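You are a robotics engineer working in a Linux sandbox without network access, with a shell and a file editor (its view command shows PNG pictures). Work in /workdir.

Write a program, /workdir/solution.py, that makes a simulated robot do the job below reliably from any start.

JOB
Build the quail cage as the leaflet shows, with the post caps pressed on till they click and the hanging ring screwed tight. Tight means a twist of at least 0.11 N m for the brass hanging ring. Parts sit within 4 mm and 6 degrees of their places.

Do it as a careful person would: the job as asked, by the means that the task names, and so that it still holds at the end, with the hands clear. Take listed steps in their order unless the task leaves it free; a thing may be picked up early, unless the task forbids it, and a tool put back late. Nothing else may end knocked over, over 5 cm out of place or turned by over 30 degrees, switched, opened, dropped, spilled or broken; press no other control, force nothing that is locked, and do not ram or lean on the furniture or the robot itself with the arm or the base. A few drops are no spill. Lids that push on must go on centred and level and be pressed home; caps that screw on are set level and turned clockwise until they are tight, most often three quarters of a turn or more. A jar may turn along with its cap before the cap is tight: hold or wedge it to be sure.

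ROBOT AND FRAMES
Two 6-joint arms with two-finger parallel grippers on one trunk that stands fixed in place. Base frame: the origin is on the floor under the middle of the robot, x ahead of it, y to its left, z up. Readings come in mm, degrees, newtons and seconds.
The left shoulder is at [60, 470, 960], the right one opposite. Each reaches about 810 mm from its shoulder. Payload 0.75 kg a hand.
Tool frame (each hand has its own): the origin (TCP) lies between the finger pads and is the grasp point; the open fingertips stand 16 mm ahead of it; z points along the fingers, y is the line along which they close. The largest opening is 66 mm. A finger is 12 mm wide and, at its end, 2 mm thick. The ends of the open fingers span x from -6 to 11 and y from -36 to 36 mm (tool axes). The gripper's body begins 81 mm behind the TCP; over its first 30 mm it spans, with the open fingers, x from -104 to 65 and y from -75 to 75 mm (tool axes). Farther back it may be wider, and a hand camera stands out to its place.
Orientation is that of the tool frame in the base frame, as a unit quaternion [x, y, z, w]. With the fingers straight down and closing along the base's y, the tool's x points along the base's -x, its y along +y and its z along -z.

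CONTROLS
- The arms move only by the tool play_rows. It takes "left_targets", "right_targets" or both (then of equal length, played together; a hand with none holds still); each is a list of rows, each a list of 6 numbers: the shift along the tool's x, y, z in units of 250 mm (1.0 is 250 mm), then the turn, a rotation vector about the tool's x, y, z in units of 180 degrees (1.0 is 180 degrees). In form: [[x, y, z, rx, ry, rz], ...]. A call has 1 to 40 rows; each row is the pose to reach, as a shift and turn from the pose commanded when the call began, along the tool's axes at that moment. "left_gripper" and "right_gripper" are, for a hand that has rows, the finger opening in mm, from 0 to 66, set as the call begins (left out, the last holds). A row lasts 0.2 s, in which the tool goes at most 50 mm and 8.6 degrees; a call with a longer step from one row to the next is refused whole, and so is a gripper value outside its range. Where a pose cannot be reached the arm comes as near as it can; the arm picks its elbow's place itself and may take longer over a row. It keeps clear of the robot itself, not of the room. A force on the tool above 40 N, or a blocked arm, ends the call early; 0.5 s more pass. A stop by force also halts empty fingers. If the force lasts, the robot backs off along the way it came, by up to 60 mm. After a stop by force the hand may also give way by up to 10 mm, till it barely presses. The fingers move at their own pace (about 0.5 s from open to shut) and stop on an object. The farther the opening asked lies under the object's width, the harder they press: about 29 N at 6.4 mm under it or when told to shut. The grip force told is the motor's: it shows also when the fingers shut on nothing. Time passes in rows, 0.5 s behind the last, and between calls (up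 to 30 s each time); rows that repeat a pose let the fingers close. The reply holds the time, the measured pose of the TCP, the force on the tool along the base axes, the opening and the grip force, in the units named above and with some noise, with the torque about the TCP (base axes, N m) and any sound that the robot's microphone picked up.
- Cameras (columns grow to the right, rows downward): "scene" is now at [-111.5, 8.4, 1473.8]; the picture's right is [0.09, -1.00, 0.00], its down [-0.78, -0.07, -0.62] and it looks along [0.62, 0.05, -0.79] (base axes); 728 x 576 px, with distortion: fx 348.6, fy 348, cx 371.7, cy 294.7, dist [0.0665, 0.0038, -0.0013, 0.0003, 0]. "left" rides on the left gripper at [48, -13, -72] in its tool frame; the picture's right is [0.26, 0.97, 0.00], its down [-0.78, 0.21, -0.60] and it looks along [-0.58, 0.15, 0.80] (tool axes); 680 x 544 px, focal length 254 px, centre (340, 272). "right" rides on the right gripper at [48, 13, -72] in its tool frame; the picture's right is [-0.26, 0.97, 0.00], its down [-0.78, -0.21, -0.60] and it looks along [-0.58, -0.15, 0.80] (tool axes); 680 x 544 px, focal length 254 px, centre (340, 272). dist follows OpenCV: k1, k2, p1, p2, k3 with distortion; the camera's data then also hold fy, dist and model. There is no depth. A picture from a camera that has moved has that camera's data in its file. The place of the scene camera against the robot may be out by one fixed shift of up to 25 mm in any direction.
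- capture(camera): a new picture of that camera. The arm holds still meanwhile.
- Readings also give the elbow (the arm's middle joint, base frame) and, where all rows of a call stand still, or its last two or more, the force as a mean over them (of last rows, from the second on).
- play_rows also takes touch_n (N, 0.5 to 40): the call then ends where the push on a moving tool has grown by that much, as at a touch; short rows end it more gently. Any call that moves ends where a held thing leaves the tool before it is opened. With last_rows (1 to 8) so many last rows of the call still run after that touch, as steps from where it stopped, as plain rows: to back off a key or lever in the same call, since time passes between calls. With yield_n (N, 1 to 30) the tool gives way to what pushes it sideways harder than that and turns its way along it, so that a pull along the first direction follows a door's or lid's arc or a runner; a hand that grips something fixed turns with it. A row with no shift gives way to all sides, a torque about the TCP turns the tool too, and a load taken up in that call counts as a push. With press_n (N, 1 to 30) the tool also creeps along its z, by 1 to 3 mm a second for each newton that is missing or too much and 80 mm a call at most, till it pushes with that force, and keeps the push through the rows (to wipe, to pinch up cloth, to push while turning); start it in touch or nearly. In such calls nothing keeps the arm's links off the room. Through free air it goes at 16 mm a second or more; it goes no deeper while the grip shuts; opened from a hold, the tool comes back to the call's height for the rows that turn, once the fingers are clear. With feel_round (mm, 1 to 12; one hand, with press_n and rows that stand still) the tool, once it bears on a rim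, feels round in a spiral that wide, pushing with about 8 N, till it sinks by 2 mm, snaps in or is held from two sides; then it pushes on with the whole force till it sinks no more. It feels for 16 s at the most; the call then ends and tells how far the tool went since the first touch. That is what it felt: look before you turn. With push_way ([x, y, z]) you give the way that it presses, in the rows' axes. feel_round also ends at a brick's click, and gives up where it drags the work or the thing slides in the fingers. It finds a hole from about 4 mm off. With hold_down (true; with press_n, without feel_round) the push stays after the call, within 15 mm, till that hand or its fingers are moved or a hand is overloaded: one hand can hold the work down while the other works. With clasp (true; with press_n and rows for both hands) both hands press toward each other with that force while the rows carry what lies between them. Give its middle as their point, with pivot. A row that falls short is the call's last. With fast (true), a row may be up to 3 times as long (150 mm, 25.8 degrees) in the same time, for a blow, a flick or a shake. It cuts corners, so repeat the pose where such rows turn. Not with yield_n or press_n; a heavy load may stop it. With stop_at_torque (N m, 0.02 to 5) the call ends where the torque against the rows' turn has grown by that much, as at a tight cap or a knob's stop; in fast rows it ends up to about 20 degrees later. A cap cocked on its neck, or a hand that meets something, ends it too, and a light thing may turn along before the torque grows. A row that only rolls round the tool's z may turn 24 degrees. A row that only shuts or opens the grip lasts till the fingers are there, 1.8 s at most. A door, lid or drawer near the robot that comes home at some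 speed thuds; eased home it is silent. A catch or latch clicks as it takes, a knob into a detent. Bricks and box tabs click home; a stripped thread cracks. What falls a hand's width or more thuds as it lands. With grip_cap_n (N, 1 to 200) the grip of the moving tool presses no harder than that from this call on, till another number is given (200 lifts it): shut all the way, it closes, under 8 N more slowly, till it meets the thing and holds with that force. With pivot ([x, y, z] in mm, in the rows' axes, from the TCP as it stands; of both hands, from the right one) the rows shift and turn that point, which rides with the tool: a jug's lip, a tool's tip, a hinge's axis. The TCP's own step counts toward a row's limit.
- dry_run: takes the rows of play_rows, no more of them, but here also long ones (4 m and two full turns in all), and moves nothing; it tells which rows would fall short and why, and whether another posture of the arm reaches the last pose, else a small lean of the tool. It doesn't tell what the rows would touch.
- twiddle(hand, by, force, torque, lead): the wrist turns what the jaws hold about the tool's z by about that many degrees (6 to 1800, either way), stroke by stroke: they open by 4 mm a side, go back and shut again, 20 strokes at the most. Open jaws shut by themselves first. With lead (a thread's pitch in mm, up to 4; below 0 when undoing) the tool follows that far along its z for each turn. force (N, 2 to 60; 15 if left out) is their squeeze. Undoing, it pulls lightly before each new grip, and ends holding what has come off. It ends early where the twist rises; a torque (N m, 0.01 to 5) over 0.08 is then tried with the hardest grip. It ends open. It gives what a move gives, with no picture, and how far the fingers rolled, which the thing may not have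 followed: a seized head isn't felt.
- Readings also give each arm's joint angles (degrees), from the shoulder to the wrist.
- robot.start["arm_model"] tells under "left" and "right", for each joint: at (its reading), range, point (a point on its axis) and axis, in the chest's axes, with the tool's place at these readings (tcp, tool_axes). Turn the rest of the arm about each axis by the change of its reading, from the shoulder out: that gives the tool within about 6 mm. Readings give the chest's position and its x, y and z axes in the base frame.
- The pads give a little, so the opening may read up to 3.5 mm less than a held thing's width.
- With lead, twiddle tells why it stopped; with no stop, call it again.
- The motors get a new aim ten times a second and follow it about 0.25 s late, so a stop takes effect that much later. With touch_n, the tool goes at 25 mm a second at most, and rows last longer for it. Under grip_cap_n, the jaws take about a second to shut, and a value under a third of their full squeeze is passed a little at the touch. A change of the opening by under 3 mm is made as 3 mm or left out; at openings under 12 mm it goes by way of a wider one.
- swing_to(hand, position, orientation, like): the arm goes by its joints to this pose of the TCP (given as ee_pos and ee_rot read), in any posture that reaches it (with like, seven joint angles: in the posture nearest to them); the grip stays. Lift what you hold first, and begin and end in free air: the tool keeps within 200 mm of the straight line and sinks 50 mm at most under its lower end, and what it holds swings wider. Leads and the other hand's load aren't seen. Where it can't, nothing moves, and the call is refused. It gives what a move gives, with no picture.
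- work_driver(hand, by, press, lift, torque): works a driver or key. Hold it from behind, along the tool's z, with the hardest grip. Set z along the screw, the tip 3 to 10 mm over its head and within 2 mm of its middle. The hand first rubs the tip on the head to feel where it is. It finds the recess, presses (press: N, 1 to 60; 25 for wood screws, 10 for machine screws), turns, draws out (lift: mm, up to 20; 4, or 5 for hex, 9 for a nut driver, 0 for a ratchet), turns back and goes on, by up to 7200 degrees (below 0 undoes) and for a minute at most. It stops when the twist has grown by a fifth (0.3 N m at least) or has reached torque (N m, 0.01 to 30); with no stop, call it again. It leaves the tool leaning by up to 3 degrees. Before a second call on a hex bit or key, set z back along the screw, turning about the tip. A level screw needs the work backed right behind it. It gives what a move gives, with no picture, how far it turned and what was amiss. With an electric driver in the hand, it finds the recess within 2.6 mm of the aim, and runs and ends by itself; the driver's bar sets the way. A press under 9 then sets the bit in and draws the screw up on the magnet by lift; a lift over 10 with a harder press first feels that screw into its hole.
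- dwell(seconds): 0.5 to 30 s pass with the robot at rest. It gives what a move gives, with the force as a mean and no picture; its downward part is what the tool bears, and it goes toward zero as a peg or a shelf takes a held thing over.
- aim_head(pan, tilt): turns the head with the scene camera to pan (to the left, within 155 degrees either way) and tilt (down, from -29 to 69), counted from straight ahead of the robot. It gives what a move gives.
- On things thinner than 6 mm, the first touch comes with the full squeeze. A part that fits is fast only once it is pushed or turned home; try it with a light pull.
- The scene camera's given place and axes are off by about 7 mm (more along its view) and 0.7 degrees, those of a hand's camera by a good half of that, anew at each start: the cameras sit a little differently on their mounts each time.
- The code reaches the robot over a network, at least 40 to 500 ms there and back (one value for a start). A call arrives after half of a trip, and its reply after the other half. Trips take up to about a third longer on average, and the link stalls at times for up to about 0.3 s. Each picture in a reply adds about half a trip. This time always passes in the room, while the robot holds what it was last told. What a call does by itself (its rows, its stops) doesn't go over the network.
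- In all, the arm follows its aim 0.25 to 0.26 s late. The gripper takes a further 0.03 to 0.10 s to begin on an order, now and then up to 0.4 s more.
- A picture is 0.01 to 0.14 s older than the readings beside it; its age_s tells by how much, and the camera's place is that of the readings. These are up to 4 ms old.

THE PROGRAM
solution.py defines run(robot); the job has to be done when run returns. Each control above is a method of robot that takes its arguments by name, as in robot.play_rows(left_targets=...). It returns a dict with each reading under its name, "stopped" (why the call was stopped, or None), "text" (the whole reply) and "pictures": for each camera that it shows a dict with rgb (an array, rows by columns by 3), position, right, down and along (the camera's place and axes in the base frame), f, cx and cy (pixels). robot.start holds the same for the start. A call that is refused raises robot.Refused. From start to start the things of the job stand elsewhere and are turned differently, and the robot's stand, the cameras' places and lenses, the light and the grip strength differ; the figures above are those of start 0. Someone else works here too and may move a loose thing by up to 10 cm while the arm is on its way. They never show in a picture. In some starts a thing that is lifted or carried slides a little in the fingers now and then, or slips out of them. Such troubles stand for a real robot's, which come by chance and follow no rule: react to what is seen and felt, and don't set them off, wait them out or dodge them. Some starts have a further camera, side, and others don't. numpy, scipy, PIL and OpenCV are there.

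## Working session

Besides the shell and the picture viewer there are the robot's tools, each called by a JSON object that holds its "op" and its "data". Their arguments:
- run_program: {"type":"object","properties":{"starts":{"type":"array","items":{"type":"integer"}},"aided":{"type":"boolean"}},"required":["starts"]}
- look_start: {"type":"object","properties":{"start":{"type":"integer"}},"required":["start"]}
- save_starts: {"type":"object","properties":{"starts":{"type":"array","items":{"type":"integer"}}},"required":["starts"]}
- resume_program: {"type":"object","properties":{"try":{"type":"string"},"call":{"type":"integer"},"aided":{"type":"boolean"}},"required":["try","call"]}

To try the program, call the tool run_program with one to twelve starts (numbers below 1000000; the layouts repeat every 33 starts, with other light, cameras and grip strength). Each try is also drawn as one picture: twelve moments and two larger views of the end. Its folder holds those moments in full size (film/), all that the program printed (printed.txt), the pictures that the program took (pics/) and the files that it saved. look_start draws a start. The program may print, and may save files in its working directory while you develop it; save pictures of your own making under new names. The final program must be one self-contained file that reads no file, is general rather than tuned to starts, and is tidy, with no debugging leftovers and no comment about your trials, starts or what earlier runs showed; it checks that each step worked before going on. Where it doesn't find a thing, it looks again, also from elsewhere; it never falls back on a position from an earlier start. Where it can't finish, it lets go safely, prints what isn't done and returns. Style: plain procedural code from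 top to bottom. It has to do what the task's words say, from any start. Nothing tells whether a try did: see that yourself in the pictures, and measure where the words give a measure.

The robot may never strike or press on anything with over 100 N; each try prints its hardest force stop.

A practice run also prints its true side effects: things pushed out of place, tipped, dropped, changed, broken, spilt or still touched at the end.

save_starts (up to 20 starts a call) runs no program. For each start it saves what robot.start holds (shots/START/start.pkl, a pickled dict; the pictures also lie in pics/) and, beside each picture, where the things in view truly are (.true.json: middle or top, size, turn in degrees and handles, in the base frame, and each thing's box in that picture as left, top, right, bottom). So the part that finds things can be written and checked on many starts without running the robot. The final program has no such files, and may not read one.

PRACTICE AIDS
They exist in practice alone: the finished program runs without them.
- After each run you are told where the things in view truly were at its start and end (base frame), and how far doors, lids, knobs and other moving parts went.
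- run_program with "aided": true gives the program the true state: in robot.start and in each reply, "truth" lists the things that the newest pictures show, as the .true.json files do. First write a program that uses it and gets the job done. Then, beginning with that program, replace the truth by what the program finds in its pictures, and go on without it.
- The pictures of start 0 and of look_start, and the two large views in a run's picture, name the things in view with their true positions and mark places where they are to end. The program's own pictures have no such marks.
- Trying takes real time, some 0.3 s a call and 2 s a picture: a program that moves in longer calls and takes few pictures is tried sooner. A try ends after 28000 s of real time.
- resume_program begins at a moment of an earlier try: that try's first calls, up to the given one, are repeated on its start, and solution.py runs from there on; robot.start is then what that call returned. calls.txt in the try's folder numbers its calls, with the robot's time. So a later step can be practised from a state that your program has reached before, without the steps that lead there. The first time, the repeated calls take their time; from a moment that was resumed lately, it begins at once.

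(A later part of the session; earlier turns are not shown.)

```bash
cd /workdir; cat src/a_arm.py src/b_parts.py
```

```text
"""Builds the quail cage of the leaflet with two soft arms.

One Kalman filter holds the errors of the arms and cameras and the pose of every part. It is fed with
the parts' edges as found in the pictures. Units: mm, degrees, newtons; a pose is a 4 x 4 matrix.
"""
from functools import cache
from types import SimpleNamespace

import cv2
import numpy as np

cv2.setNumThreads(1)
inv = np.linalg.inv
norm = np.linalg.norm
W = SimpleNamespace()  # all that is known about the robot and the table; filled in by begin()

# ---------------------------------------------------------------- poses

UP = np.array([0.0, 0.0, 1.0])


def turn(vector):
    """Rotation matrix of a rotation vector in degrees."""
    return cv2.Rodrigues(np.radians(np.array(vector, float)))[0]


def turn_of(R):
    """Rotation vector, in degrees, of a rotation matrix."""
    skew = np.array([R[2, 1] - R[1, 2], R[0, 2] - R[2, 0], R[1, 0] - R[0, 1]]) / 2
    size, cos = norm(skew), (np.trace(R) - 1) / 2
    if size < 1e-4 and cos < 0:
        return np.degrees(cv2.Rodrigues(np.array(R))[0].ravel())
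    return skew * np.degrees(np.arctan2(size, cos)) / max(size, 1e-12)


def pose(place=(0, 0, 0), R=None):
    M = np.eye(4)
    M[:3, 3] = place
    if R is not None:
        M[:3, :3] = R
    return M


def flat(x, y, z, yaw=0.0):
    return pose([x, y, z], turn([0, 0, yaw]))


def yaw_of(M, axis=0):
    return np.degrees(np.arctan2(M[1, axis], M[0, axis]))


def wrap(angle, period=360.0):
    return (angle + period / 2) % period - period / 2


def carry(M, points):
    return np.asarray(points, float) @ M[:3, :3].T + M[:3, 3]


def lifted(M, height):
    return pose([0, 0, height]) @ M


def between(A, B, share):
    return pose(A[:3, 3] + share * (B - A)[:3, 3], turn(share * turn_of(B[:3, :3] @ A[:3, :3].T)) @ A[:3, :3])


def unit(v):
    return v / np.maximum(norm(v, axis=-1, keepdims=True), 1e-9)


def cross(a, b):
    return a[..., [1, 2, 0]] * b[..., [2, 0, 1]] - a[..., [2, 0, 1]] * b[..., [1, 2, 0]]


def pointing(yaw, tilt, roll=0.0):
    """Tool axes: fingers down, swung up by tilt towards the direction yaw, then rolled."""
    return turn([0, 0, yaw]) @ turn([0, 180 - tilt, 0]) @ turn([0, 0, roll])


# ---------------------------------------------------------------- the arms

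HANDS = ("left", "right")
OTHER = {"left": "right", "right": "left"}
SENSE = {"left": -1, "right": 1}  # the arms are mirror images
SHOULDER = {"left": np.array([60.0, 470.0, 960.0]), "right": np.array([60.0, -470.0, 960.0])}
UPPER_ARM, FOREARM, WRIST = np.array([60.0, 0.0, 300.0]), 300.0, 199.8
JOINT_LOW = np.array([-120, -70, 24, -165, 12, -171.0])  # clear of the stops and the singular postures
JOINT_HIGH = np.array([120, 66, 165, 165, 120, 171.0])


def base_of(hand, true):
    """The pose of an arm's shoulder: the true one, or the one that the robot reckons with."""
    return where(hand + " base") if true else pose(SHOULDER[hand])


def links(hand, q, true=True):
    """Tool pose, and a point on each joint's axis with the axis itself."""
    s, base = SENSE[hand], base_of(hand, true)
    shoulder, R = base[:3, 3], base[:3, :3] @ turn([0, 0, s * q[0]])
    side = R[:, 1]
    elbow = shoulder + R @ turn([0, q[1], 0]) @ UPPER_ARM
    R = R @ turn([0, q[1] + q[2] - 90, 0])
    wrist, along = elbow + FOREARM * R[:, 0], R[:, 0]
    R = R @ turn([s * q[3], 0, 0])
    hinge = R[:, 1]
    R = R @ turn([0, q[4] + 90, 0]) @ turn([0, 0, s * q[5]])
    return (pose(wrist + WRIST * R[:, 2], R), np.array([shoulder, shoulder, elbow, wrist, wrist, wrist]),
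            np.array([s * base[:3, 2], side, side, s * along, hinge, s * R[:, 2]]))


def forward(hand, q, true=True):
    return links(hand, q, true)[0]


def backward(hand, M, true=True):
    """Joint angles for a tool pose, with the elbow up and the wrist bent forward; None beyond reach."""
    M = inv(base_of(hand, true)) @ M
    s, w = SENSE[hand], M[:3, 3] - WRIST * M[:3, 2]
    d, upper = norm(w), norm(UPPER_ARM)
    if not 60 < d < upper + FOREARM - 0.1:
        return None
    azimuth, rise = np.degrees([np.arctan2(w[1], w[0]), np.arcsin(w[2] / d)])
    a = np.degrees(np.arccos((upper ** 2 + d * d - FOREARM ** 2) / (2 * upper * d)))
    b = np.degrees(np.arccos((FOREARM ** 2 + d * d - upper ** 2) / (2 * FOREARM * d)))
    lean = 90 - rise - a - np.degrees(np.arctan2(UPPER_ARM[0], UPPER_ARM[2]))
    R = (turn([0, 0, azimuth]) @ turn([0, b - rise, 0])).T @ M[:3, :3]
    roll, bend, spin = np.degrees([np.arctan2(R[1, 2], -R[2, 2]), np.arccos(np.clip(R[0, 2], -1, 1)),
                                   np.arctan2(R[0, 1], -R[0, 0])])
    return np.array([s * azimuth, lean, b - rise + 90 - lean, s * roll, bend, s * spin])


def weight_on(hand, q):
    """Torque of the arm's own weight about each joint, in N m."""
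    tool, points, axes = links(hand, q, False)
    middles = np.array([0.3 * points[1] + 0.7 * points[2], 0.4 * points[2] + 0.6 * points[3],
                        carry(tool, [-8, 0, -105])])
    pulls = np.array([[1, 1, 1], [1, 1, 1], [0, 1, 1], [0, 0, 1], [0, 0, 1], [0, 0, 1]]) * [7.8, 7.3, 7.1]
    return (cross(pulls @ middles - pulls.sum(1)[:, None] * points, -UP) * axes).sum(1) / 1000


def twists(points, axes):
    """Twists (speed at the origin, spin) of turns by one degree about the given axes, as columns."""
    return np.radians(np.hstack([cross(points, axes), axes])).T


def speeds(twist, point):
    """How a point moves under each column of twist."""
    return twist[:3] + cross(twist[3:].T, np.asarray(point, float)).T


# ---------------------------------------------------------------- shapes of the parts

TABLE = 733.0
COLOURS = dict(table=(120, 130, 145), walnut=(108, 75, 58), beech=(165, 138, 102),
               rack=(125, 104, 78), brass=(160, 122, 42), wire=(185, 165, 100), red=(145, 52, 55), teal=(48, 108, 120),
               crimson=(120, 52, 68), yellow=(175, 152, 62), blue=(100, 120, 195), white=(190, 197, 208),
               sand=(185, 165, 135), grit=(138, 140, 148), seed=(140, 108, 45),
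               hole=(45, 32, 25), paper=(175, 180, 190), metal=(55, 57, 68))
FLOOR, WELL_DEPTH = 30.0, 14.0
WELLS = {"dish": (0.0, 34.0, 28.6), "blue": (36.0, -40.0, 21.6), "yellow": (-36.0, -40.0, 21.6)}  # x, y, radius
CUP_RADIUS = {"dish": 28.0, "blue": 21.0, "yellow": 21.0}
CORNER, TENON, POST_TOP, PEG_TOP = 85.0, 14.0, 140.0, 163.0  # a post's heights count from the top of its tenon
GROOVE = 6.7
PANEL_HEIGHT = {"wall": 139.0, "gate": 46.0, "door": 92.0}
ROOF_PLATE, KNOB_TOP, STUD_TOP = 8.0, 72.0, 84.0
CAP_OUTLINE = [(9.7, 0), (9.7, 13), (10.8, 16.5), (9.3, 22), (0.8, 31.5)]  # radius, height
BARREL, EYE_MIDDLE, EYE, WIRE = (11.8, 14.5), 31.3, 14.0, 2.6
QUARTERS = [np.array([x, y, 0.0]) for x, y in ((1, 1), (-1, 1), (-1, -1), (1, -1))]
POSTS, CAPS = [f"post {k}" for k in range(4)], [f"cap {k}" for k in range(4)]
PANELS = ["gate", "door", "wall 0", "wall 1", "wall 2"]
SMALL = [*WELLS, "ring", *CAPS]
PARTS = ["floor", "roof", *POSTS, *PANELS, *SMALL]
POST_SLOTS = [flat(395 + 65 * k, -180, 20) for k in range(4)]  # on the racks, whose frame lies on the table
PANEL_SLOTS = [flat(360 + 60 * k, 260, 6, 90) for k in range(5)]


def edge_rows(points, along, out, one, two, colour, beyond=None):
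    """Edge samples: place, direction, way out, the two faces' normals, colour inside, colour outside or 0."""
    columns = (points, along, out, one, two, COLOURS[colour], COLOURS[beyond] if beyond else (0, 0, 0))
    return np.hstack([np.broadcast_to(np.asarray(c, float), np.shape(points)) for c in columns])


def spaced(length, step):
    count = max(2, int(length / step))
    return ((np.arange(count) + 0.5) / count - 0.5) * (length - min(2.0, 0.2 * length))


def box_edges(middle, size, colour, step=6.0):
    rows, axes = [], np.eye(3)
    for k in range(3):
        for a, b, _ in QUARTERS:
            one, two = a * axes[k - 1], b * axes[k - 2]
            points = middle + (one + two) * size / 2 + spaced(size[k], step)[:, None] * axes[k]
            rows.append(edge_rows(points, axes[k], one + two, one, two, colour))
    return np.vstack(rows)


def spokes(count, phase=0.0):
    a = (np.arange(count) + phase) * 2 * np.pi / count
    return np.stack([np.cos(a), np.sin(a), 0 * a], 1)


def circle_edges(middle, radius, colour, beyond, count=24):
    out = spokes(count)
    return edge_rows(middle + radius * out, cross(UP, out), out, UP, -UP, colour, beyond)


def lathe_edges(outline, colour, step=2.5):
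    """Edges of a turned body whose outline is given as (radius, height) from the bottom up."""
    outline = np.array([(0, outline[0][1]), *outline, (0, outline[-1][1])], float)
    slopes = unit(np.diff(outline, axis=0))
    rows, out = [], spokes(48)
    for k in range(1, len(outline) - 1):
        rim = spokes(int(np.clip(3 * outline[k, 0], 6, 48)))
        one, two = (dz * rim - dr * UP for dr, dz in slopes[k - 1:k + 1])
        rows.append(edge_rows(outline[k, 0] * rim + outline[k, 1] * UP, cross(UP, rim), one + two, one, two, colour))
    for k in range(1, len(outline) - 2):
        dr, dz = slopes[k]
        one, two = (dz * spokes(48, phase) - dr * UP for phase in (-0.5, 0.5))
        for t in spaced(norm(outline[k + 1] - outline[k]), step):
            r, z = (outline[k] + outline[k + 1]) / 2 + t * slopes[k]
            rows.append(edge_rows(r * out + z * UP, dr * out + dz * UP, one + two, one, two, colour))
    return np.vstack(rows)


def eye_edges():
    rows, across = [], np.array([0.0, 1.0, 0.0])
    for out in spokes(28)[:, [0, 2, 1]]:
        if out[2] > -0.8:
            normal, one, two = (spokes(16, phase)[:, :2] @ [out, across] for phase in (0, -0.5, 0.5))
            rows.append(edge_rows(EYE_MIDDLE * UP + EYE * out + WIRE * normal, cross(out, across), normal, one, two,
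                                  "wire"))
    return np.vstack(rows)


def post_edges():
    """The corners of a post, its ends beside the grooves, and the lips of the grooves."""
    rows, heights = [], np.arange(2.0, POST_TOP, 5)[:, None] * UP
    for out in spokes(4):
        side, ribs = cross(UP, out), np.array([-9.5, -7.5, -5.5, 5.5, 7.5, 9.5])[:, None]
        rows.append(edge_rows(11 * (out + side) + heights, UP, out + side, out, side, "walnut"))
        rows.append(edge_rows(11 * out + ribs * side, side, out - UP, out, -UP, "walnut"))
        rows.append(edge_rows(11 * out + ribs[[0, 1, 4, 5]] * side + POST_TOP * UP, side, out + UP, out, UP, "walnut"))
        rows += [edge_rows(11 * out + GROOVE / 2 * lip + heights[1:-3:2], UP, lip, out, -out, "hole", "walnut")
                 for lip in (side, -side)]
    return np.vstack(rows)


def shape(boxes=(), lathes=(), marks=(), plain=(), drums=(), hollow=()):
    """A shape from boxes (middle, size, colour), turned bodies (outline, colour) and further edges. Of plain
    boxes and drums no edges are looked for, and hollow boxes can be seen through. The shape's solids are
    rows of middle, half size, roundness, opacity and colour; its hull is a cloud of points on its outside."""
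    solids = [[*m, *np.divide(s, 2), 0, opaque, *COLOURS[c]]
              for some, opaque in ((boxes, 1), (plain, 1), (hollow, 0)) for m, s, c in some]
    for outline, colour in [*lathes, *drums]:
        radius, low, high = max(r for r, _ in outline), outline[0][1], outline[-1][1]
        solids.append([0, 0, (low + high) / 2, radius, radius, (high - low) / 2, 1, 1, *COLOURS[colour]])
    rows = [box_edges(np.array(m, float), np.array(s, float), c) for m, s, c in boxes]
    rows += [lathe_edges(*body) for body in lathes] + list(marks)
    unseen = [box_edges(np.array(m, float), np.array(s, float), c) for m, s, c in plain]
    hull = np.vstack(rows + unseen + [lathe_edges(*body) for body in drums])[:, :3]
    return SimpleNamespace(solids=np.array(solids), edges=np.vstack(rows + [np.zeros((0, 21))]), hull=hull)


def make_shapes():
    shapes = {}
    marks = [circle_edges([x, y, 0], r, "hole", "walnut") for x, y, r in WELLS.values()]
    for corner in QUARTERS:
        for out in spokes(4):
            points = CORNER * corner + 7.1 * out + spaced(12, 3.5)[:, None] * cross(UP, out)
            marks.append(edge_rows(points, cross(UP, out), out, UP, -UP, "hole", "walnut"))
    shapes["floor"] = shape([((0, 0, -FLOOR / 2), (210, 210, FLOOR), "walnut")], marks=marks)
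    for name, colour, filling in (("dish", "white", "sand"), ("blue", "blue", "grit"), ("yellow", "yellow", "seed")):
        r = CUP_RADIUS[name]
        rim = [circle_edges(32 * UP, r - 0.4, colour, None, 48), circle_edges(32 * UP, r - 3, filling, colour, 36)]
        collar = [(r + 2, WELL_DEPTH), (r + 2, WELL_DEPTH + 2)]  # hides the edge of the well
        shapes[name] = shape(drums=[([(r, 0), (r, 31.5)], colour), (collar, colour)], marks=rim)
    shapes["post"] = shape(lathes=[([(4.8, POST_TOP), (4.8, PEG_TOP - 3.5), (2.5, PEG_TOP)], "beech")],
                           marks=[post_edges()], plain=[((0, 0, POST_TOP / 2), (22, 22, POST_TOP), "walnut"),
                                                        ((0, 0, -TENON / 2), (13, 13, TENON), "walnut")])
    for name, colour in (("wall", "beech"), ("gate", "red"), ("door", "teal")):
        h = PANEL_HEIGHT[name]
        shapes[name] = shape([((0, 0, z), (156, 6, 12), colour) for z in (6, h - 6)]
                             + [((x, 0, h / 2), (12, 6, h - 24), colour) for x in (-72, 72)],
                             plain=[((0, 0, h / 2), (132, 3, h - 24), "beech")])
    shapes["roof"] = shape([((0, 0, ROOF_PLATE / 2), (200, 200, ROOF_PLATE), "walnut")],
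                           [([(12.5, 48), (12.5, KNOB_TOP)], "walnut"), ([(2.7, KNOB_TOP), (2.7, STUD_TOP)], "brass")],
                           [circle_edges(CORNER * c + ROOF_PLATE * UP, 5.5, "hole", "walnut", 12) for c in QUARTERS],
                           drums=[([(r, ROOF_PLATE), (r, z)], "crimson") for r, z in ((67, 22), (54, 36), (36, 47))])
    shapes["cap"] = shape(lathes=[(CAP_OUTLINE, "brass")])
    shapes["ring"] = shape(lathes=[([(BARREL[0], 0), BARREL], "brass")], marks=[eye_edges()],
                           hollow=[((0, 0, EYE_MIDDLE), (2 * (EYE + WIRE), 2 * WIRE, 2 * (EYE + WIRE)), "brass")])
    blocks = [((slot[0, 3] + x, 260 + y, 20), (6, 18, 28), "rack") for slot in PANEL_SLOTS for x in (-7, 7)
              for y in (-70, 70)]
    shapes["racks"] = shape([((492.5, -180, 10), (255, 40, 20), "rack")]
                            + [((480, 260 + y, 3), (300, 18, 6), "rack") for y in (-70, 70)], plain=blocks)
    shapes["leaflet"] = shape(plain=[((10, 0, 142), (20, 430, 284), "paper")])
    shapes["trunk"] = shape(plain=[((0, 0, 790), (370, 1200, 100), "metal")]
                            + [((40, y, 870), (200, 170, 140), "metal") for y in (-470, 470)])
    return shapes
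```

```bash
cd /workdir; cat src/d_move.py src/e_look.py
```

```text
# ---------------------------------------------------------------- driving the joints

LAG = np.array([[0.15, 0.5, 0.72, 0.15, 0.3, 0.1], [-0.15, -0.1, -0.25, -0.15, -0.2, -0.1]])  # going down, going up
LAG_LOAD = np.array([[0, 0.3, 0, 1.0, 1.2, 0], [0, 0.07, 0, 1.0, 1.2, 0]])  # more degrees for each N m
STILL = np.array([0.025, 0.04, 0.04, 0.1, 0.1, 0.15])  # smaller turns of a joint are not tried
GIVE = np.array([0.13, 0.13, 0.13, 0.7, 0.6, 1.5])  # degrees that a joint gives way for each N m from outside
EVERY = np.arange(6)


class Trouble(Exception):
    """A step did not work."""


def joints_read(hand, reply):
    """The joint angles of a reply, sharpened by the finer reading of the tool's place."""
    q = np.delete(np.array(reply[hand + "_joint angles"], float), 2)
    tool, points, axes = links(hand, q, False)
    J = speeds(twists(points, axes), tool[:3, 3])
    return q + J.T @ np.linalg.solve(J @ J.T + 4 * np.eye(3), reply[hand + "_ee_pos"] - tool[:3, 3])


def order(control, **arguments):
    """Calls a control of the robot and takes in the readings."""
    try:
        W.reply = getattr(W.robot, control)(**arguments)
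    except W.robot.Refused as refusal:
        raise Trouble(f"{control} was refused: {refusal}") from refusal
    W.clicks += "click" in W.reply["text"].lower()
    for hand in HANDS:
        note_joints(hand, joints_read(hand, W.reply))
        W.arm[hand].opening = W.reply[hand + "_opening"]
    return W.reply


def reach(hand, M):
    """Joint angles for a tool pose, or None if there are none within the limits."""
    q = backward(hand, M)
    return q if q is not None and (q > JOINT_LOW).all() and (q < JOINT_HIGH).all() else None


def lag(hand, q, way):
    """By how much the joints come to rest beside their aim when they last went this way (0 down, 1 up)."""
    arm = W.arm[hand]
    return (arm.lag + arm.local_lag * fading(q, arm.q) + LAG_LOAD * weight_on(hand, q))[way, EVERY]


def fading(q, before):
    return np.exp(-np.abs(q - before).sum() / 40)


def effort(hand, path):
    """For each leg of a joint path, the share of a row's longest step that it takes."""
    tools = np.array([forward(hand, q, False) for q in path])
    shift = norm(np.diff(tools[:, :3, 3], axis=0), axis=1)
    swing = np.degrees(norm(np.diff(tools[:, :3, :3], axis=0), axis=(1, 2)) / 2 ** 0.5)
    return np.max([shift / 48, swing / 8.3, np.abs(np.diff(path, axis=0)).max(1) / 12], axis=0)


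def play(hand, aims, opening=None, at_once=20, **options):
    """Plays joint aims as rows. Returns False if the robot stopped before their end."""
    arm, tools = W.arm[hand], []
    for last, aim, share in zip([arm.aim, *aims], aims, effort(hand, [arm.aim, *aims])):
        count = int(share) + 1
        tools += [last + (aim - last) * k / count for k in range(1, count + 1)]
    if opening is not None:
        options[hand + "_gripper"] = float(opening)
    for start in range(0, len(tools), at_once):
        steps = [inv(forward(hand, arm.aim, False)) @ forward(hand, q, False) for q in tools[start:start + at_once]]
        rows = [[*map(float, M[:3, 3] / 250), *map(float, turn_of(M[:3, :3]) / 180)] for M in steps]
        reply = order("play_rows", **{hand + "_targets": rows}, **options)
        arm.aim = tools[start + len(steps) - 1]
        if reply["stopped"]:
            arm.aim, arm.anchored = arm.q.copy(), False
            return False
    return True


def drive(hand, path, pace=0.85, opening=None, free=True):
    """Follows a path of true joint angles, aiming ahead by the lag. In free air the lag is learnt."""
    arm, path = W.arm[hand], np.array([angles(hand), *path])
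    along = np.r_[0, np.cumsum(effort(hand, path) + 1e-9)]
    count = int(along[-1] / pace + min(2.0, 4 * along[-1])) + 1
    tempo = np.minimum(np.minimum(np.arange(1, count + 1), np.arange(count, 0, -1)), 3)
    marks = along[-1] * np.cumsum(tempo) / tempo.sum()
    before, last, aim, way, aims = arm.q, arm.q, arm.aim, arm.way, []
    for q in np.array([np.interp(marks, along, column) for column in path.T]).T:
        wanted = q - joint_error(hand)
        moving = np.abs(wanted - last) > STILL
        way, last = np.where(moving, wanted > last, way), np.where(moving, wanted, last)
        aim = np.where(moving, wanted - lag(hand, wanted, way), aim)
        aims.append(aim)
    arm.way = way
    if not play(hand, aims + [aim], opening):
        raise Trouble(f"the {hand} arm was stopped: {W.reply['stopped']}")
    if norm((where(hand) - forward(hand, path[-1]))[:3, 3]) > 25:
        raise Trouble(f"the {hand} arm is held up")
    arm.local_lag *= fading(arm.q, before)
    if free:
        surprise = np.where(last != before, np.clip(arm.q - arm.aim - lag(hand, arm.q, way), -0.5, 0.5), 0)
        arm.lag[way, EVERY] += 0.15 * surprise
        arm.local_lag[way, EVERY] += 0.5 * surprise
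        arm.lag, arm.local_lag = np.clip(arm.lag, LAG - 0.8, LAG + 0.8), np.clip(arm.local_lag, -0.7, 0.7)


def anchor(hand):
    """Makes the robot's aim known again; rows count from it."""
    arm = W.arm[hand]
    tool = forward(hand, arm.q, False)
    angle = np.radians(turn_of(tool[:3, :3]))
    quaternion = [*(np.sin(norm(angle) / 2) * unit(angle)), np.cos(norm(angle) / 2)]
    arm.aim, arm.anchored = arm.q.copy(), True
    order("swing_to", hand=hand, position=tool[:3, 3].tolist(), orientation=list(map(float, quaternion)),
          like=np.insert(arm.q, 2, 0).tolist())


def set_fingers(hand, opening):
    if not play(hand, [W.arm[hand].aim] * 2, opening):
        raise Trouble(f"the {hand} fingers were stopped: {W.reply['stopped']}")


def press(hand, tool, force):
    """Aims so that the fingertips, at the present height over this pose, press straight down with about this force."""
    q = backward(hand, lifted(tool, (where(hand) - tool)[2, 3]))
    q = angles(hand) if q is None else q
    M, points, axes = links(hand, q)
    lever = np.degrees(speeds(twists(points, axes), carry(M, TIPS[0]))[2]) / 1000
    arm = W.arm[hand]
    arm.way = np.where(np.abs(lever) > 0.05, lever < 0, arm.way).astype(int)
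    start, aim = arm.aim, q - joint_error(hand) - lag(hand, q, arm.way) - GIVE * lever * force
    return play(hand, [start + (aim - start) * share for share in (0.25, 0.5, 0.75, 1, 1)])


def line(hand, start, end):
    """Joint angles along a straight way of the tool, or None if it leaves the arm's reach."""
    count = int(norm((end - start)[:3, 3]) / 12 + norm(turn_of(end[:3, :3] @ start[:3, :3].T)) / 5) + 1
    path = [backward(hand, between(start, end, k / count)) for k in range(1, count + 1)]
    if any(q is None or (q < JOINT_LOW - 6).any() or (q > JOINT_HIGH + 4).any() for q in path):
        return None
    return path


def slide(hand, end, pace=0.3, opening=None, free=True):
    path = line(hand, where(hand), end)
    if path is None:
        raise Trouble(f"the {hand} arm does not reach far enough")
    drive(hand, path, pace, opening, free)


def settle(hand, end, points, tolerance, tries=5):
    """Moves the tool to a pose until the points that it carries (tool frame) are level with their places."""
    for _ in range(tries):
        miss = carry(where(hand), points) - carry(end, points)
        if norm(miss * [1, 1, 0.4], axis=1).max() < tolerance:
            return
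        slide(hand, end)


# ---------------------------------------------------------------- keeping clear

def gaps(world, balls):
    """Gap between each ball and the nearest solid or the table."""
    offset = balls[:, None, :3] - world.middle
    ball, k = np.nonzero(norm(offset, axis=2) < norm(world.half, axis=1) + balls[:, 3:] + 25)
    local = np.einsum("ni,nij->nj", offset[ball, k], world.axes[k])
    beyond, round_ = np.abs(local) - world.half[k], world.round[k]
    beyond[round_, 0], beyond[round_, 1] = norm(local[round_, :2], axis=1) - world.half[k[round_], 0], -1e3
    least = balls[:, 2] - TABLE
    np.minimum.at(least, ball, norm(np.maximum(beyond, 0), axis=1) + np.minimum(beyond.max(1), 0))
    return least - balls[:, 3]


def ball_gap(some, others):
    return (norm(some[:, None, :3] - others[:, :3], axis=2) - some[:, 3:] - others[:, 3]).min()


def tool_balls(hand, opening=None, loaded=True):
    """Balls round the hand and what it holds, in the tool's frame."""
    arm = W.arm[hand]
    balls = hand_balls(hand, arm.opening if opening is None else opening)
    if arm.held and loaded:
        points = W.shapes[kind(arm.held)].hull
        points = points[np.unique(np.round(points / 18), axis=0, return_index=True)[1]]
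        balls = np.vstack([balls, np.c_[carry(inv(where(hand)) @ where(arm.held), points), np.full(len(points), 3)]])
    return balls


def room(hand, q, on_tool, world, other=None):
    """The arm's least gap to the things and to the other arm's balls. Big balls need more room than small ones."""
    balls = arm_balls(hand, q, on_tool)
    balls[:, 3] *= 1.12
    gap = min(gaps(world, balls).min(), 25.0)
    return gap if other is None else min(gap, ball_gap(balls, other) - 12)


def other_balls(hand):
    other = OTHER[hand]
    return arm_balls(other, angles(other), tool_balls(other))


def strain(q):
    """Grows as the joints near their limits."""
    return np.square(np.maximum(1 - np.minimum(q - JOINT_LOW, JOINT_HIGH - q) / [20, 20, 30, 60, 30, 45], 0)).sum()


def sweep(hand, corners, upright):
    """A dense joint path through these postures. The tool's axis upright (tool frame) keeps pointing up."""
    path = []
    for a, b in zip(corners, corners[1:]):
        count = int((np.abs(b - a) / [2, 2, 2, 5, 5, 7]).max()) + 1
        for k in range(1, count + 1):
            q = a + (b - a) * k / count
            if upright is not None and k < count:
                tool = forward(hand, q)
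                lean = cross(tool[:3, :3] @ upright, UP)
                R = turn(np.degrees(np.arcsin(min(norm(lean), 1))) * unit(lean)) @ tool[:3, :3]
                q = reach(hand, pose(tool[:3, 3] + WRIST * (R[:, 2] - tool[:3, 2]), R))
                if q is None or np.abs(q - (path or [a])[-1]).max() > 25:
                    return None
            path.append(q)
    return path


def detours(hand, q, upright):
    """Postures near q, from which the hand has more room: raised and drawn towards the shoulder."""
    tool = forward(hand, q)
    inward = unit((SHOULDER[hand] - tool[:3, 3]) * [1, 1, 0])
    found = [reach(hand, pose(up * UP + back * inward) @ tool) for up, back in (
        (50, 0), (50, 40), (110, 0), (110, 50), (130, 25), (180, 40), (180, 110), (260, 130), (20, 100))]
    if upright is None:
        found += [q - [0, rise, 0, 0, 0, 0] for rise in (10, 22, 35) if q[1] - rise > JOINT_LOW[1]]
    return [p for p in found if p is not None]


def route(hand, goal, opening=None, margin=15):
    """A joint path to the goal that keeps the margin from everything, or None."""
    arm, start = W.arm[hand], angles(hand)
    world, other = solids(without=hand), other_balls(hand)
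    on_tool = tool_balls(hand, max(arm.opening, opening or 0))
    upright = None
    if arm.held and kind(arm.held) not in ("cap", "ring") and where(arm.held)[2, 2] > 0.9:
        upright = where(arm.held)[:3, 2] @ where(hand)[:3, :3]
    ends = [(forward(hand, q)[:3, 3], min(room(hand, q, on_tool, world, other), 16) - 1) for q in (start, goal)]
    if ends[1][1] < -6:
        return None
    legs = {}

    def clear(a, b):
        key = a.tobytes() + b.tobytes()
        if key not in legs:
            path = sweep(hand, [a, b], upright)
            for k in W.dice.permutation(len(path or ())):
                place = forward(hand, path[k])[:3, 3]
                needed = min([margin] + [gap + 0.15 * norm(place - end) for end, gap in ends])
                if room(hand, path[k], on_tool, world, other) < needed:
                    path = None
                    break
            legs[key] = path
        return legs[key]

    ways = [[a, b] for a in [start] + detours(hand, start, upright) for b in [goal] + detours(hand, goal, upright)]
    ways.sort(key=lambda way: effort(hand, [start, *way, goal]).sum())
    for way in ways + [[a, (a + b) / 2 + W.dice.normal(size=6) * [20, 15, 15, 25, 20, 25] - [0, 15, 0, 0, 0, 0], b]
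                       for a, b in ways]:
        corners = [start, *way, goal]
        if all((q > JOINT_LOW - 6).all() and (q < JOINT_HIGH + 4).all() for q in way) and all(
                clear(a, b) for a, b in zip(corners, corners[1:])):
            return [q for a, b in zip(corners, corners[1:]) for q in clear(a, b)]
    return None


def park(hand):
    """Takes an empty hand out of the way, high up on its own side."""
    goal = reach(hand, pose([330, -SENSE[hand] * 470, 1080], pointing(0, 15)))
    path = route(hand, goal) or route(hand, goal, margin=6)
    if path is None:
        raise Trouble(f"the {hand} arm finds no way back")
    drive(hand, path)


def make_way(hand, tools):
    """Sends the other arm off if it stands near these tool poses."""
    postures = [q for q in (backward(hand, tool) for tool in tools) if q is not None]
    balls = np.vstack([arm_balls(hand, q, tool_balls(hand, 66)) for q in postures])
    if ball_gap(balls, other_balls(hand)) < 22:
        park(OTHER[hand])


def travel(hand, goal, opening=None):
    """Takes the arm to a posture along a clear way, sending the other arm off if it must."""
    path = route(hand, goal, opening) or route(hand, goal, opening, 10)
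    if path is None and not W.arm[OTHER[hand]].held:
        park(OTHER[hand])
        path = route(hand, goal, opening) or route(hand, goal, opening, 10) or route(hand, goal, opening, 5)
    if path is None:
        raise Trouble(f"the {hand} arm finds no clear way")
    drive(hand, path, 0.55 if W.arm[hand].held else 0.85, opening)
    if not W.arm[hand].anchored and not W.arm[hand].held:
        anchor(hand)


# ---------------------------------------------------------------- looking

PAD_X = 2.7  # the middle of the pads in the tool's frame
TIPS = [(PAD_X, 0, 12)]
SLIP = np.array([0.8, 0.1, 0.8, 0.2, 1.0, 0.2])  # how a part may shift in the fingers between two looks
NUDGE = np.array([1.0, 1.0, 0.1, 0.1, 0.1, 1.5])  # and how on the table


def capture(camera):
    data = W.robot.capture(camera=camera)["pictures"][camera]
    if camera in HANDS:
        q = backward(camera, camera_pose(data) @ inv(W.arm[camera].mount), False)
        if q is not None and np.abs(q - W.arm[camera].q).max() < 3:
            note_joints(camera, q)
    return data


def take_pictures(cameras):
    W.pics = [develop(camera, data) for camera, data in [(camera, capture(camera)) for camera in cameras]]


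def refit(names):
    """Fits the racks and these bodies to the last pictures. Returns each body's best share of edges found, or None
    where it was not in view; W.shares has them for each camera."""
    names, W.shares = ["racks"] + names, {}
    for pic in W.pics:
        groups = [("racks", [name for name in names if not holder(name)], 5.0)]
        if "floor" in names:
            groups.append(("floor", with_riders("floor"), 2.0))
        for root, group, least_sway in groups:
            view = joint_view(pic, where(pic.eye), group)
            if len(view.u) > 40:
                W.x += search(pic, view, locate(root)[1] - locate(pic.eye)[1], least_sway)
        W.shares[pic.camera] = {name: fit(pic, name) for name in names}
    return {name: best_share(name) for name in names}


def best_share(name):
    return max((shares[name] for shares in W.shares.values() if shares[name] is not None), default=None)


def holder(name):
    return next((hand for hand in HANDS if W.arm[hand].held == name), None)


def agreement(name):
    """Grows with each edge of a body and its riders that the last pictures show, and falls with each that is not."""
    total = 0.0
    for pic in W.pics:
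        view = joint_view(pic, where(pic.eye), with_riders(name))
        if len(view.u):
            offset, clear = edge_offsets(pic, view, 1.0)
            total += np.sum(((clear > 0) & (np.abs(offset) < 1)) - 0.4)
    return total


def slide_plane(name):
    """The plane (x and y of a frame) in which a body may have slid, by how much (mm, mm, degrees), and how well
    its pose is known once the slide has been found."""
    M, parent = where(name), W.bodies[name].parent
    if parent is None:
        return pose(middle_ball(name, M)[0, :3]), np.array([8, 8, 10]), 2 * NUDGE
    normal, middle, spread, rest = M[:3, 1], M[:3, 3], (breadth(name) / 4, 2, 3), np.ones(6)
    if parent in HANDS:
        normal, middle, spread, rest = where(parent)[:3, 1], carry(where(parent), TIPS[0]), (13, 4, 15), 2 * SLIP
    down = unit(cross(normal, cross(normal, UP + 1e-3)))
    return pose(middle, np.c_[down, cross(normal, down), normal]), np.array(spread), rest


def slid(name):
    """The pose that fits the last pictures best if a body has slid a good way, or None if it has not."""
    (frame, spread, _), views = slide_plane(name), []
    for pic in W.pics:
        view = joint_view(pic, where(pic.eye), with_riders(name))
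        if len(view.u) >= 12:
            views.append((pic, thinned(view, 130)))
    guesses = W.dice.normal(size=(1500, 3)) * W.dice.uniform(0.3, 1.5, (1500, 1)) * spread
    for blur in (4, 2, 2, 1, 1) if views else ():
        guesses[0], merit = 0, -0.004 * np.square(guesses / spread).sum(1)
        cos, sin = np.cos(np.radians(guesses[:, 2:])), np.sin(np.radians(guesses[:, 2:]))
        for pic, view in views:
            x, y, z = carry(inv(frame), view.points).T
            moved = np.stack([cos * x - sin * y + guesses[:, :1], sin * x + cos * y + guesses[:, 1:2], 0 * cos + z], -1)
            u = project(pic, inv(frame) @ where(pic.eye), moved)
            merit += ((edge_scores(pic, view, u, blur) - 0.3) * inside(pic, u)).sum(1) / 130
        best = guesses[np.argsort(-merit)[:12]]
        guesses = np.vstack([guesses[:1], best, np.repeat(best, 25, 0) + 0.6 * blur * W.dice.normal(size=(300, 3))])
    if not views or np.abs(best[0]).max() < 2:
        return None
    return frame @ flat(*best[0, :2], 0, best[0, 2]) @ inv(frame) @ where(name)


def look(cameras, names, suspects=()):
    """Takes pictures and fits these bodies. For each of the suspects it also tries whether it has slid."""
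    take_pictures(cameras)
    before = belief()
    refit(names)
    for name in suspects:
        M = slid(name) if name != "floor" or not found(best_share(name), 0.7) else None
        if M is not None:
            stayed, score, local = belief(), agreement(name), inv(where(W.bodies[name].parent)) @ M
            believe(*before)
            shift(name, local, slide_plane(name)[2])
            changed = belief()
            refit(names)
            if found(best_share(name)) and agreement(name) > max(score, 0) * 1.1 + 5:
                before = changed
            else:
                believe(*stayed)
    return {name: best_share(name) for name in names}


def found(share, least=0.45):
    return share is not None and share >= least


def unsure(hand):
    """How far (mm) the tool may be from where it is thought to be among the things."""
    J = speeds(locate(hand)[1] - locate("racks")[1], where(hand)[:3, 3])
    return np.trace(J @ W.P @ J.T) ** 0.5


def camera_at(hand, place, target, row, roll):
    """The tool pose that has the camera at this place, seeing the target in this row of its picture."""
    lens, mount = W.arm[hand].lens, W.arm[hand].mount
    ray = unit(mount[:3, :3] @ [0, (row - lens.centre[1]) / lens.f, 1])
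    sight = unit(target - place)
    frames = [np.c_[a, unit(cross(a, b)), cross(a, unit(cross(a, b)))]
              for a, b in ((sight, (SHOULDER[hand] - target) * [1, 1, 0] - 300 * UP), (ray, np.array([1.0, 0, 0])))]
    R = frames[0] @ turn([roll, 0, 0]) @ frames[1].T
    return pose(place - R @ mount[:3, 3], R)


def viewpoints(hand, target, world, other, distances=(150, 330), rises=(10, 75), count=28):
    """Postures, clear of everything, from which the hand's camera sees the target."""
    home, postures = np.degrees(np.arctan2(*(SHOULDER[hand] - target)[1::-1])), []
    on_tool = tool_balls(hand, 66) + [0, 0, 0, 1.5 * unsure(hand)]
    for _ in range(400 + 30 * count):
        azimuth, rise = home + W.dice.uniform(-110, 110), W.dice.uniform(*rises)
        place = target + W.dice.uniform(*distances) * turn([0, 0, azimuth]) @ turn([0, -rise, 0])[:, 0]
        q = reach(hand, camera_at(hand, place, target, W.dice.uniform(110, 240), W.dice.uniform(-180, 180)))
        if q is not None and strain(q) < 1.0 and room(hand, q, on_tool, world, other) > 20:
            postures.append(q)
            if len(postures) == count:
                break
    return postures


def doubt(hand, q, name, M, subject, world, balls):
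    """How unsure (mm) the subject's points on a body at the pose M would be after a picture from the posture q."""
    arm = W.arm[hand]
    view = visible_edges(arm.lens, forward(hand, q) @ arm.mount, name, M, world, balls)
    H = information(view, np.minimum(view.contrast / 40, 1)) @ view.row if len(view.u) >= 16 else np.zeros((6, 6))
    spread = inv(inv(subject.sway @ subject.sway.T) + H)
    levers = [speeds(np.eye(6), point) * [[1], [1], [0.5]] for point in subject.points]
    return np.mean([np.trace(S @ spread @ S.T) for S in levers]) ** 0.5


def subject_at(points, frame, spread):
    """Points to be watched, which may be off by shifts along and turns about the frame's axes."""
    shifts = np.vstack([frame[:3, :3], np.zeros((3, 3))])
    return SimpleNamespace(points=points, sway=np.hstack([shifts, twists(frame[:3, 3], frame[:3, :3].T)]) * spread)


def watch(hand, subjects, busy, moved, afresh):
    """Takes a free hand to where its camera best shows the subjects, if afresh from another side than now. busy
    holds the balls of the other arm in each posture that it will take, first the one in which it is watched."""
    world, taken, now = solids(moved=moved), np.vstack(busy), angles(hand)
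    poses = {name: moved.get(name, where(name)) for name in subjects}
    target = np.vstack([subject.points for subject in subjects.values()]).mean(0)
    postures = viewpoints(hand, target, world, taken)
    if W.arm[hand].opening > 60 and room(hand, now, tool_balls(hand), world, taken) > 14:
        postures.append(now)

    def sight(q):
        return unit(((forward(hand, q) @ W.arm[hand].mount)[:3, 3] - target) * [1, 1, 0])

    def cost(q):
        doubts = [doubt(hand, q, name, poses[name], subject, world, busy[0]) for name, subject in subjects.items()]
        stale = (sight(q) @ sight(now)) ** 2 if afresh else 0.08 * (q is not now)
        return np.mean(doubts) + 0.0004 * np.abs(q - now).sum() + 0.1 * strain(q) + stale

    for q in sorted(postures, key=cost)[:6]:
        if q is now:
            return
        path = route(hand, q, 66)
        if path is not None:
            return drive(hand, path, opening=66)
    park(hand)
```

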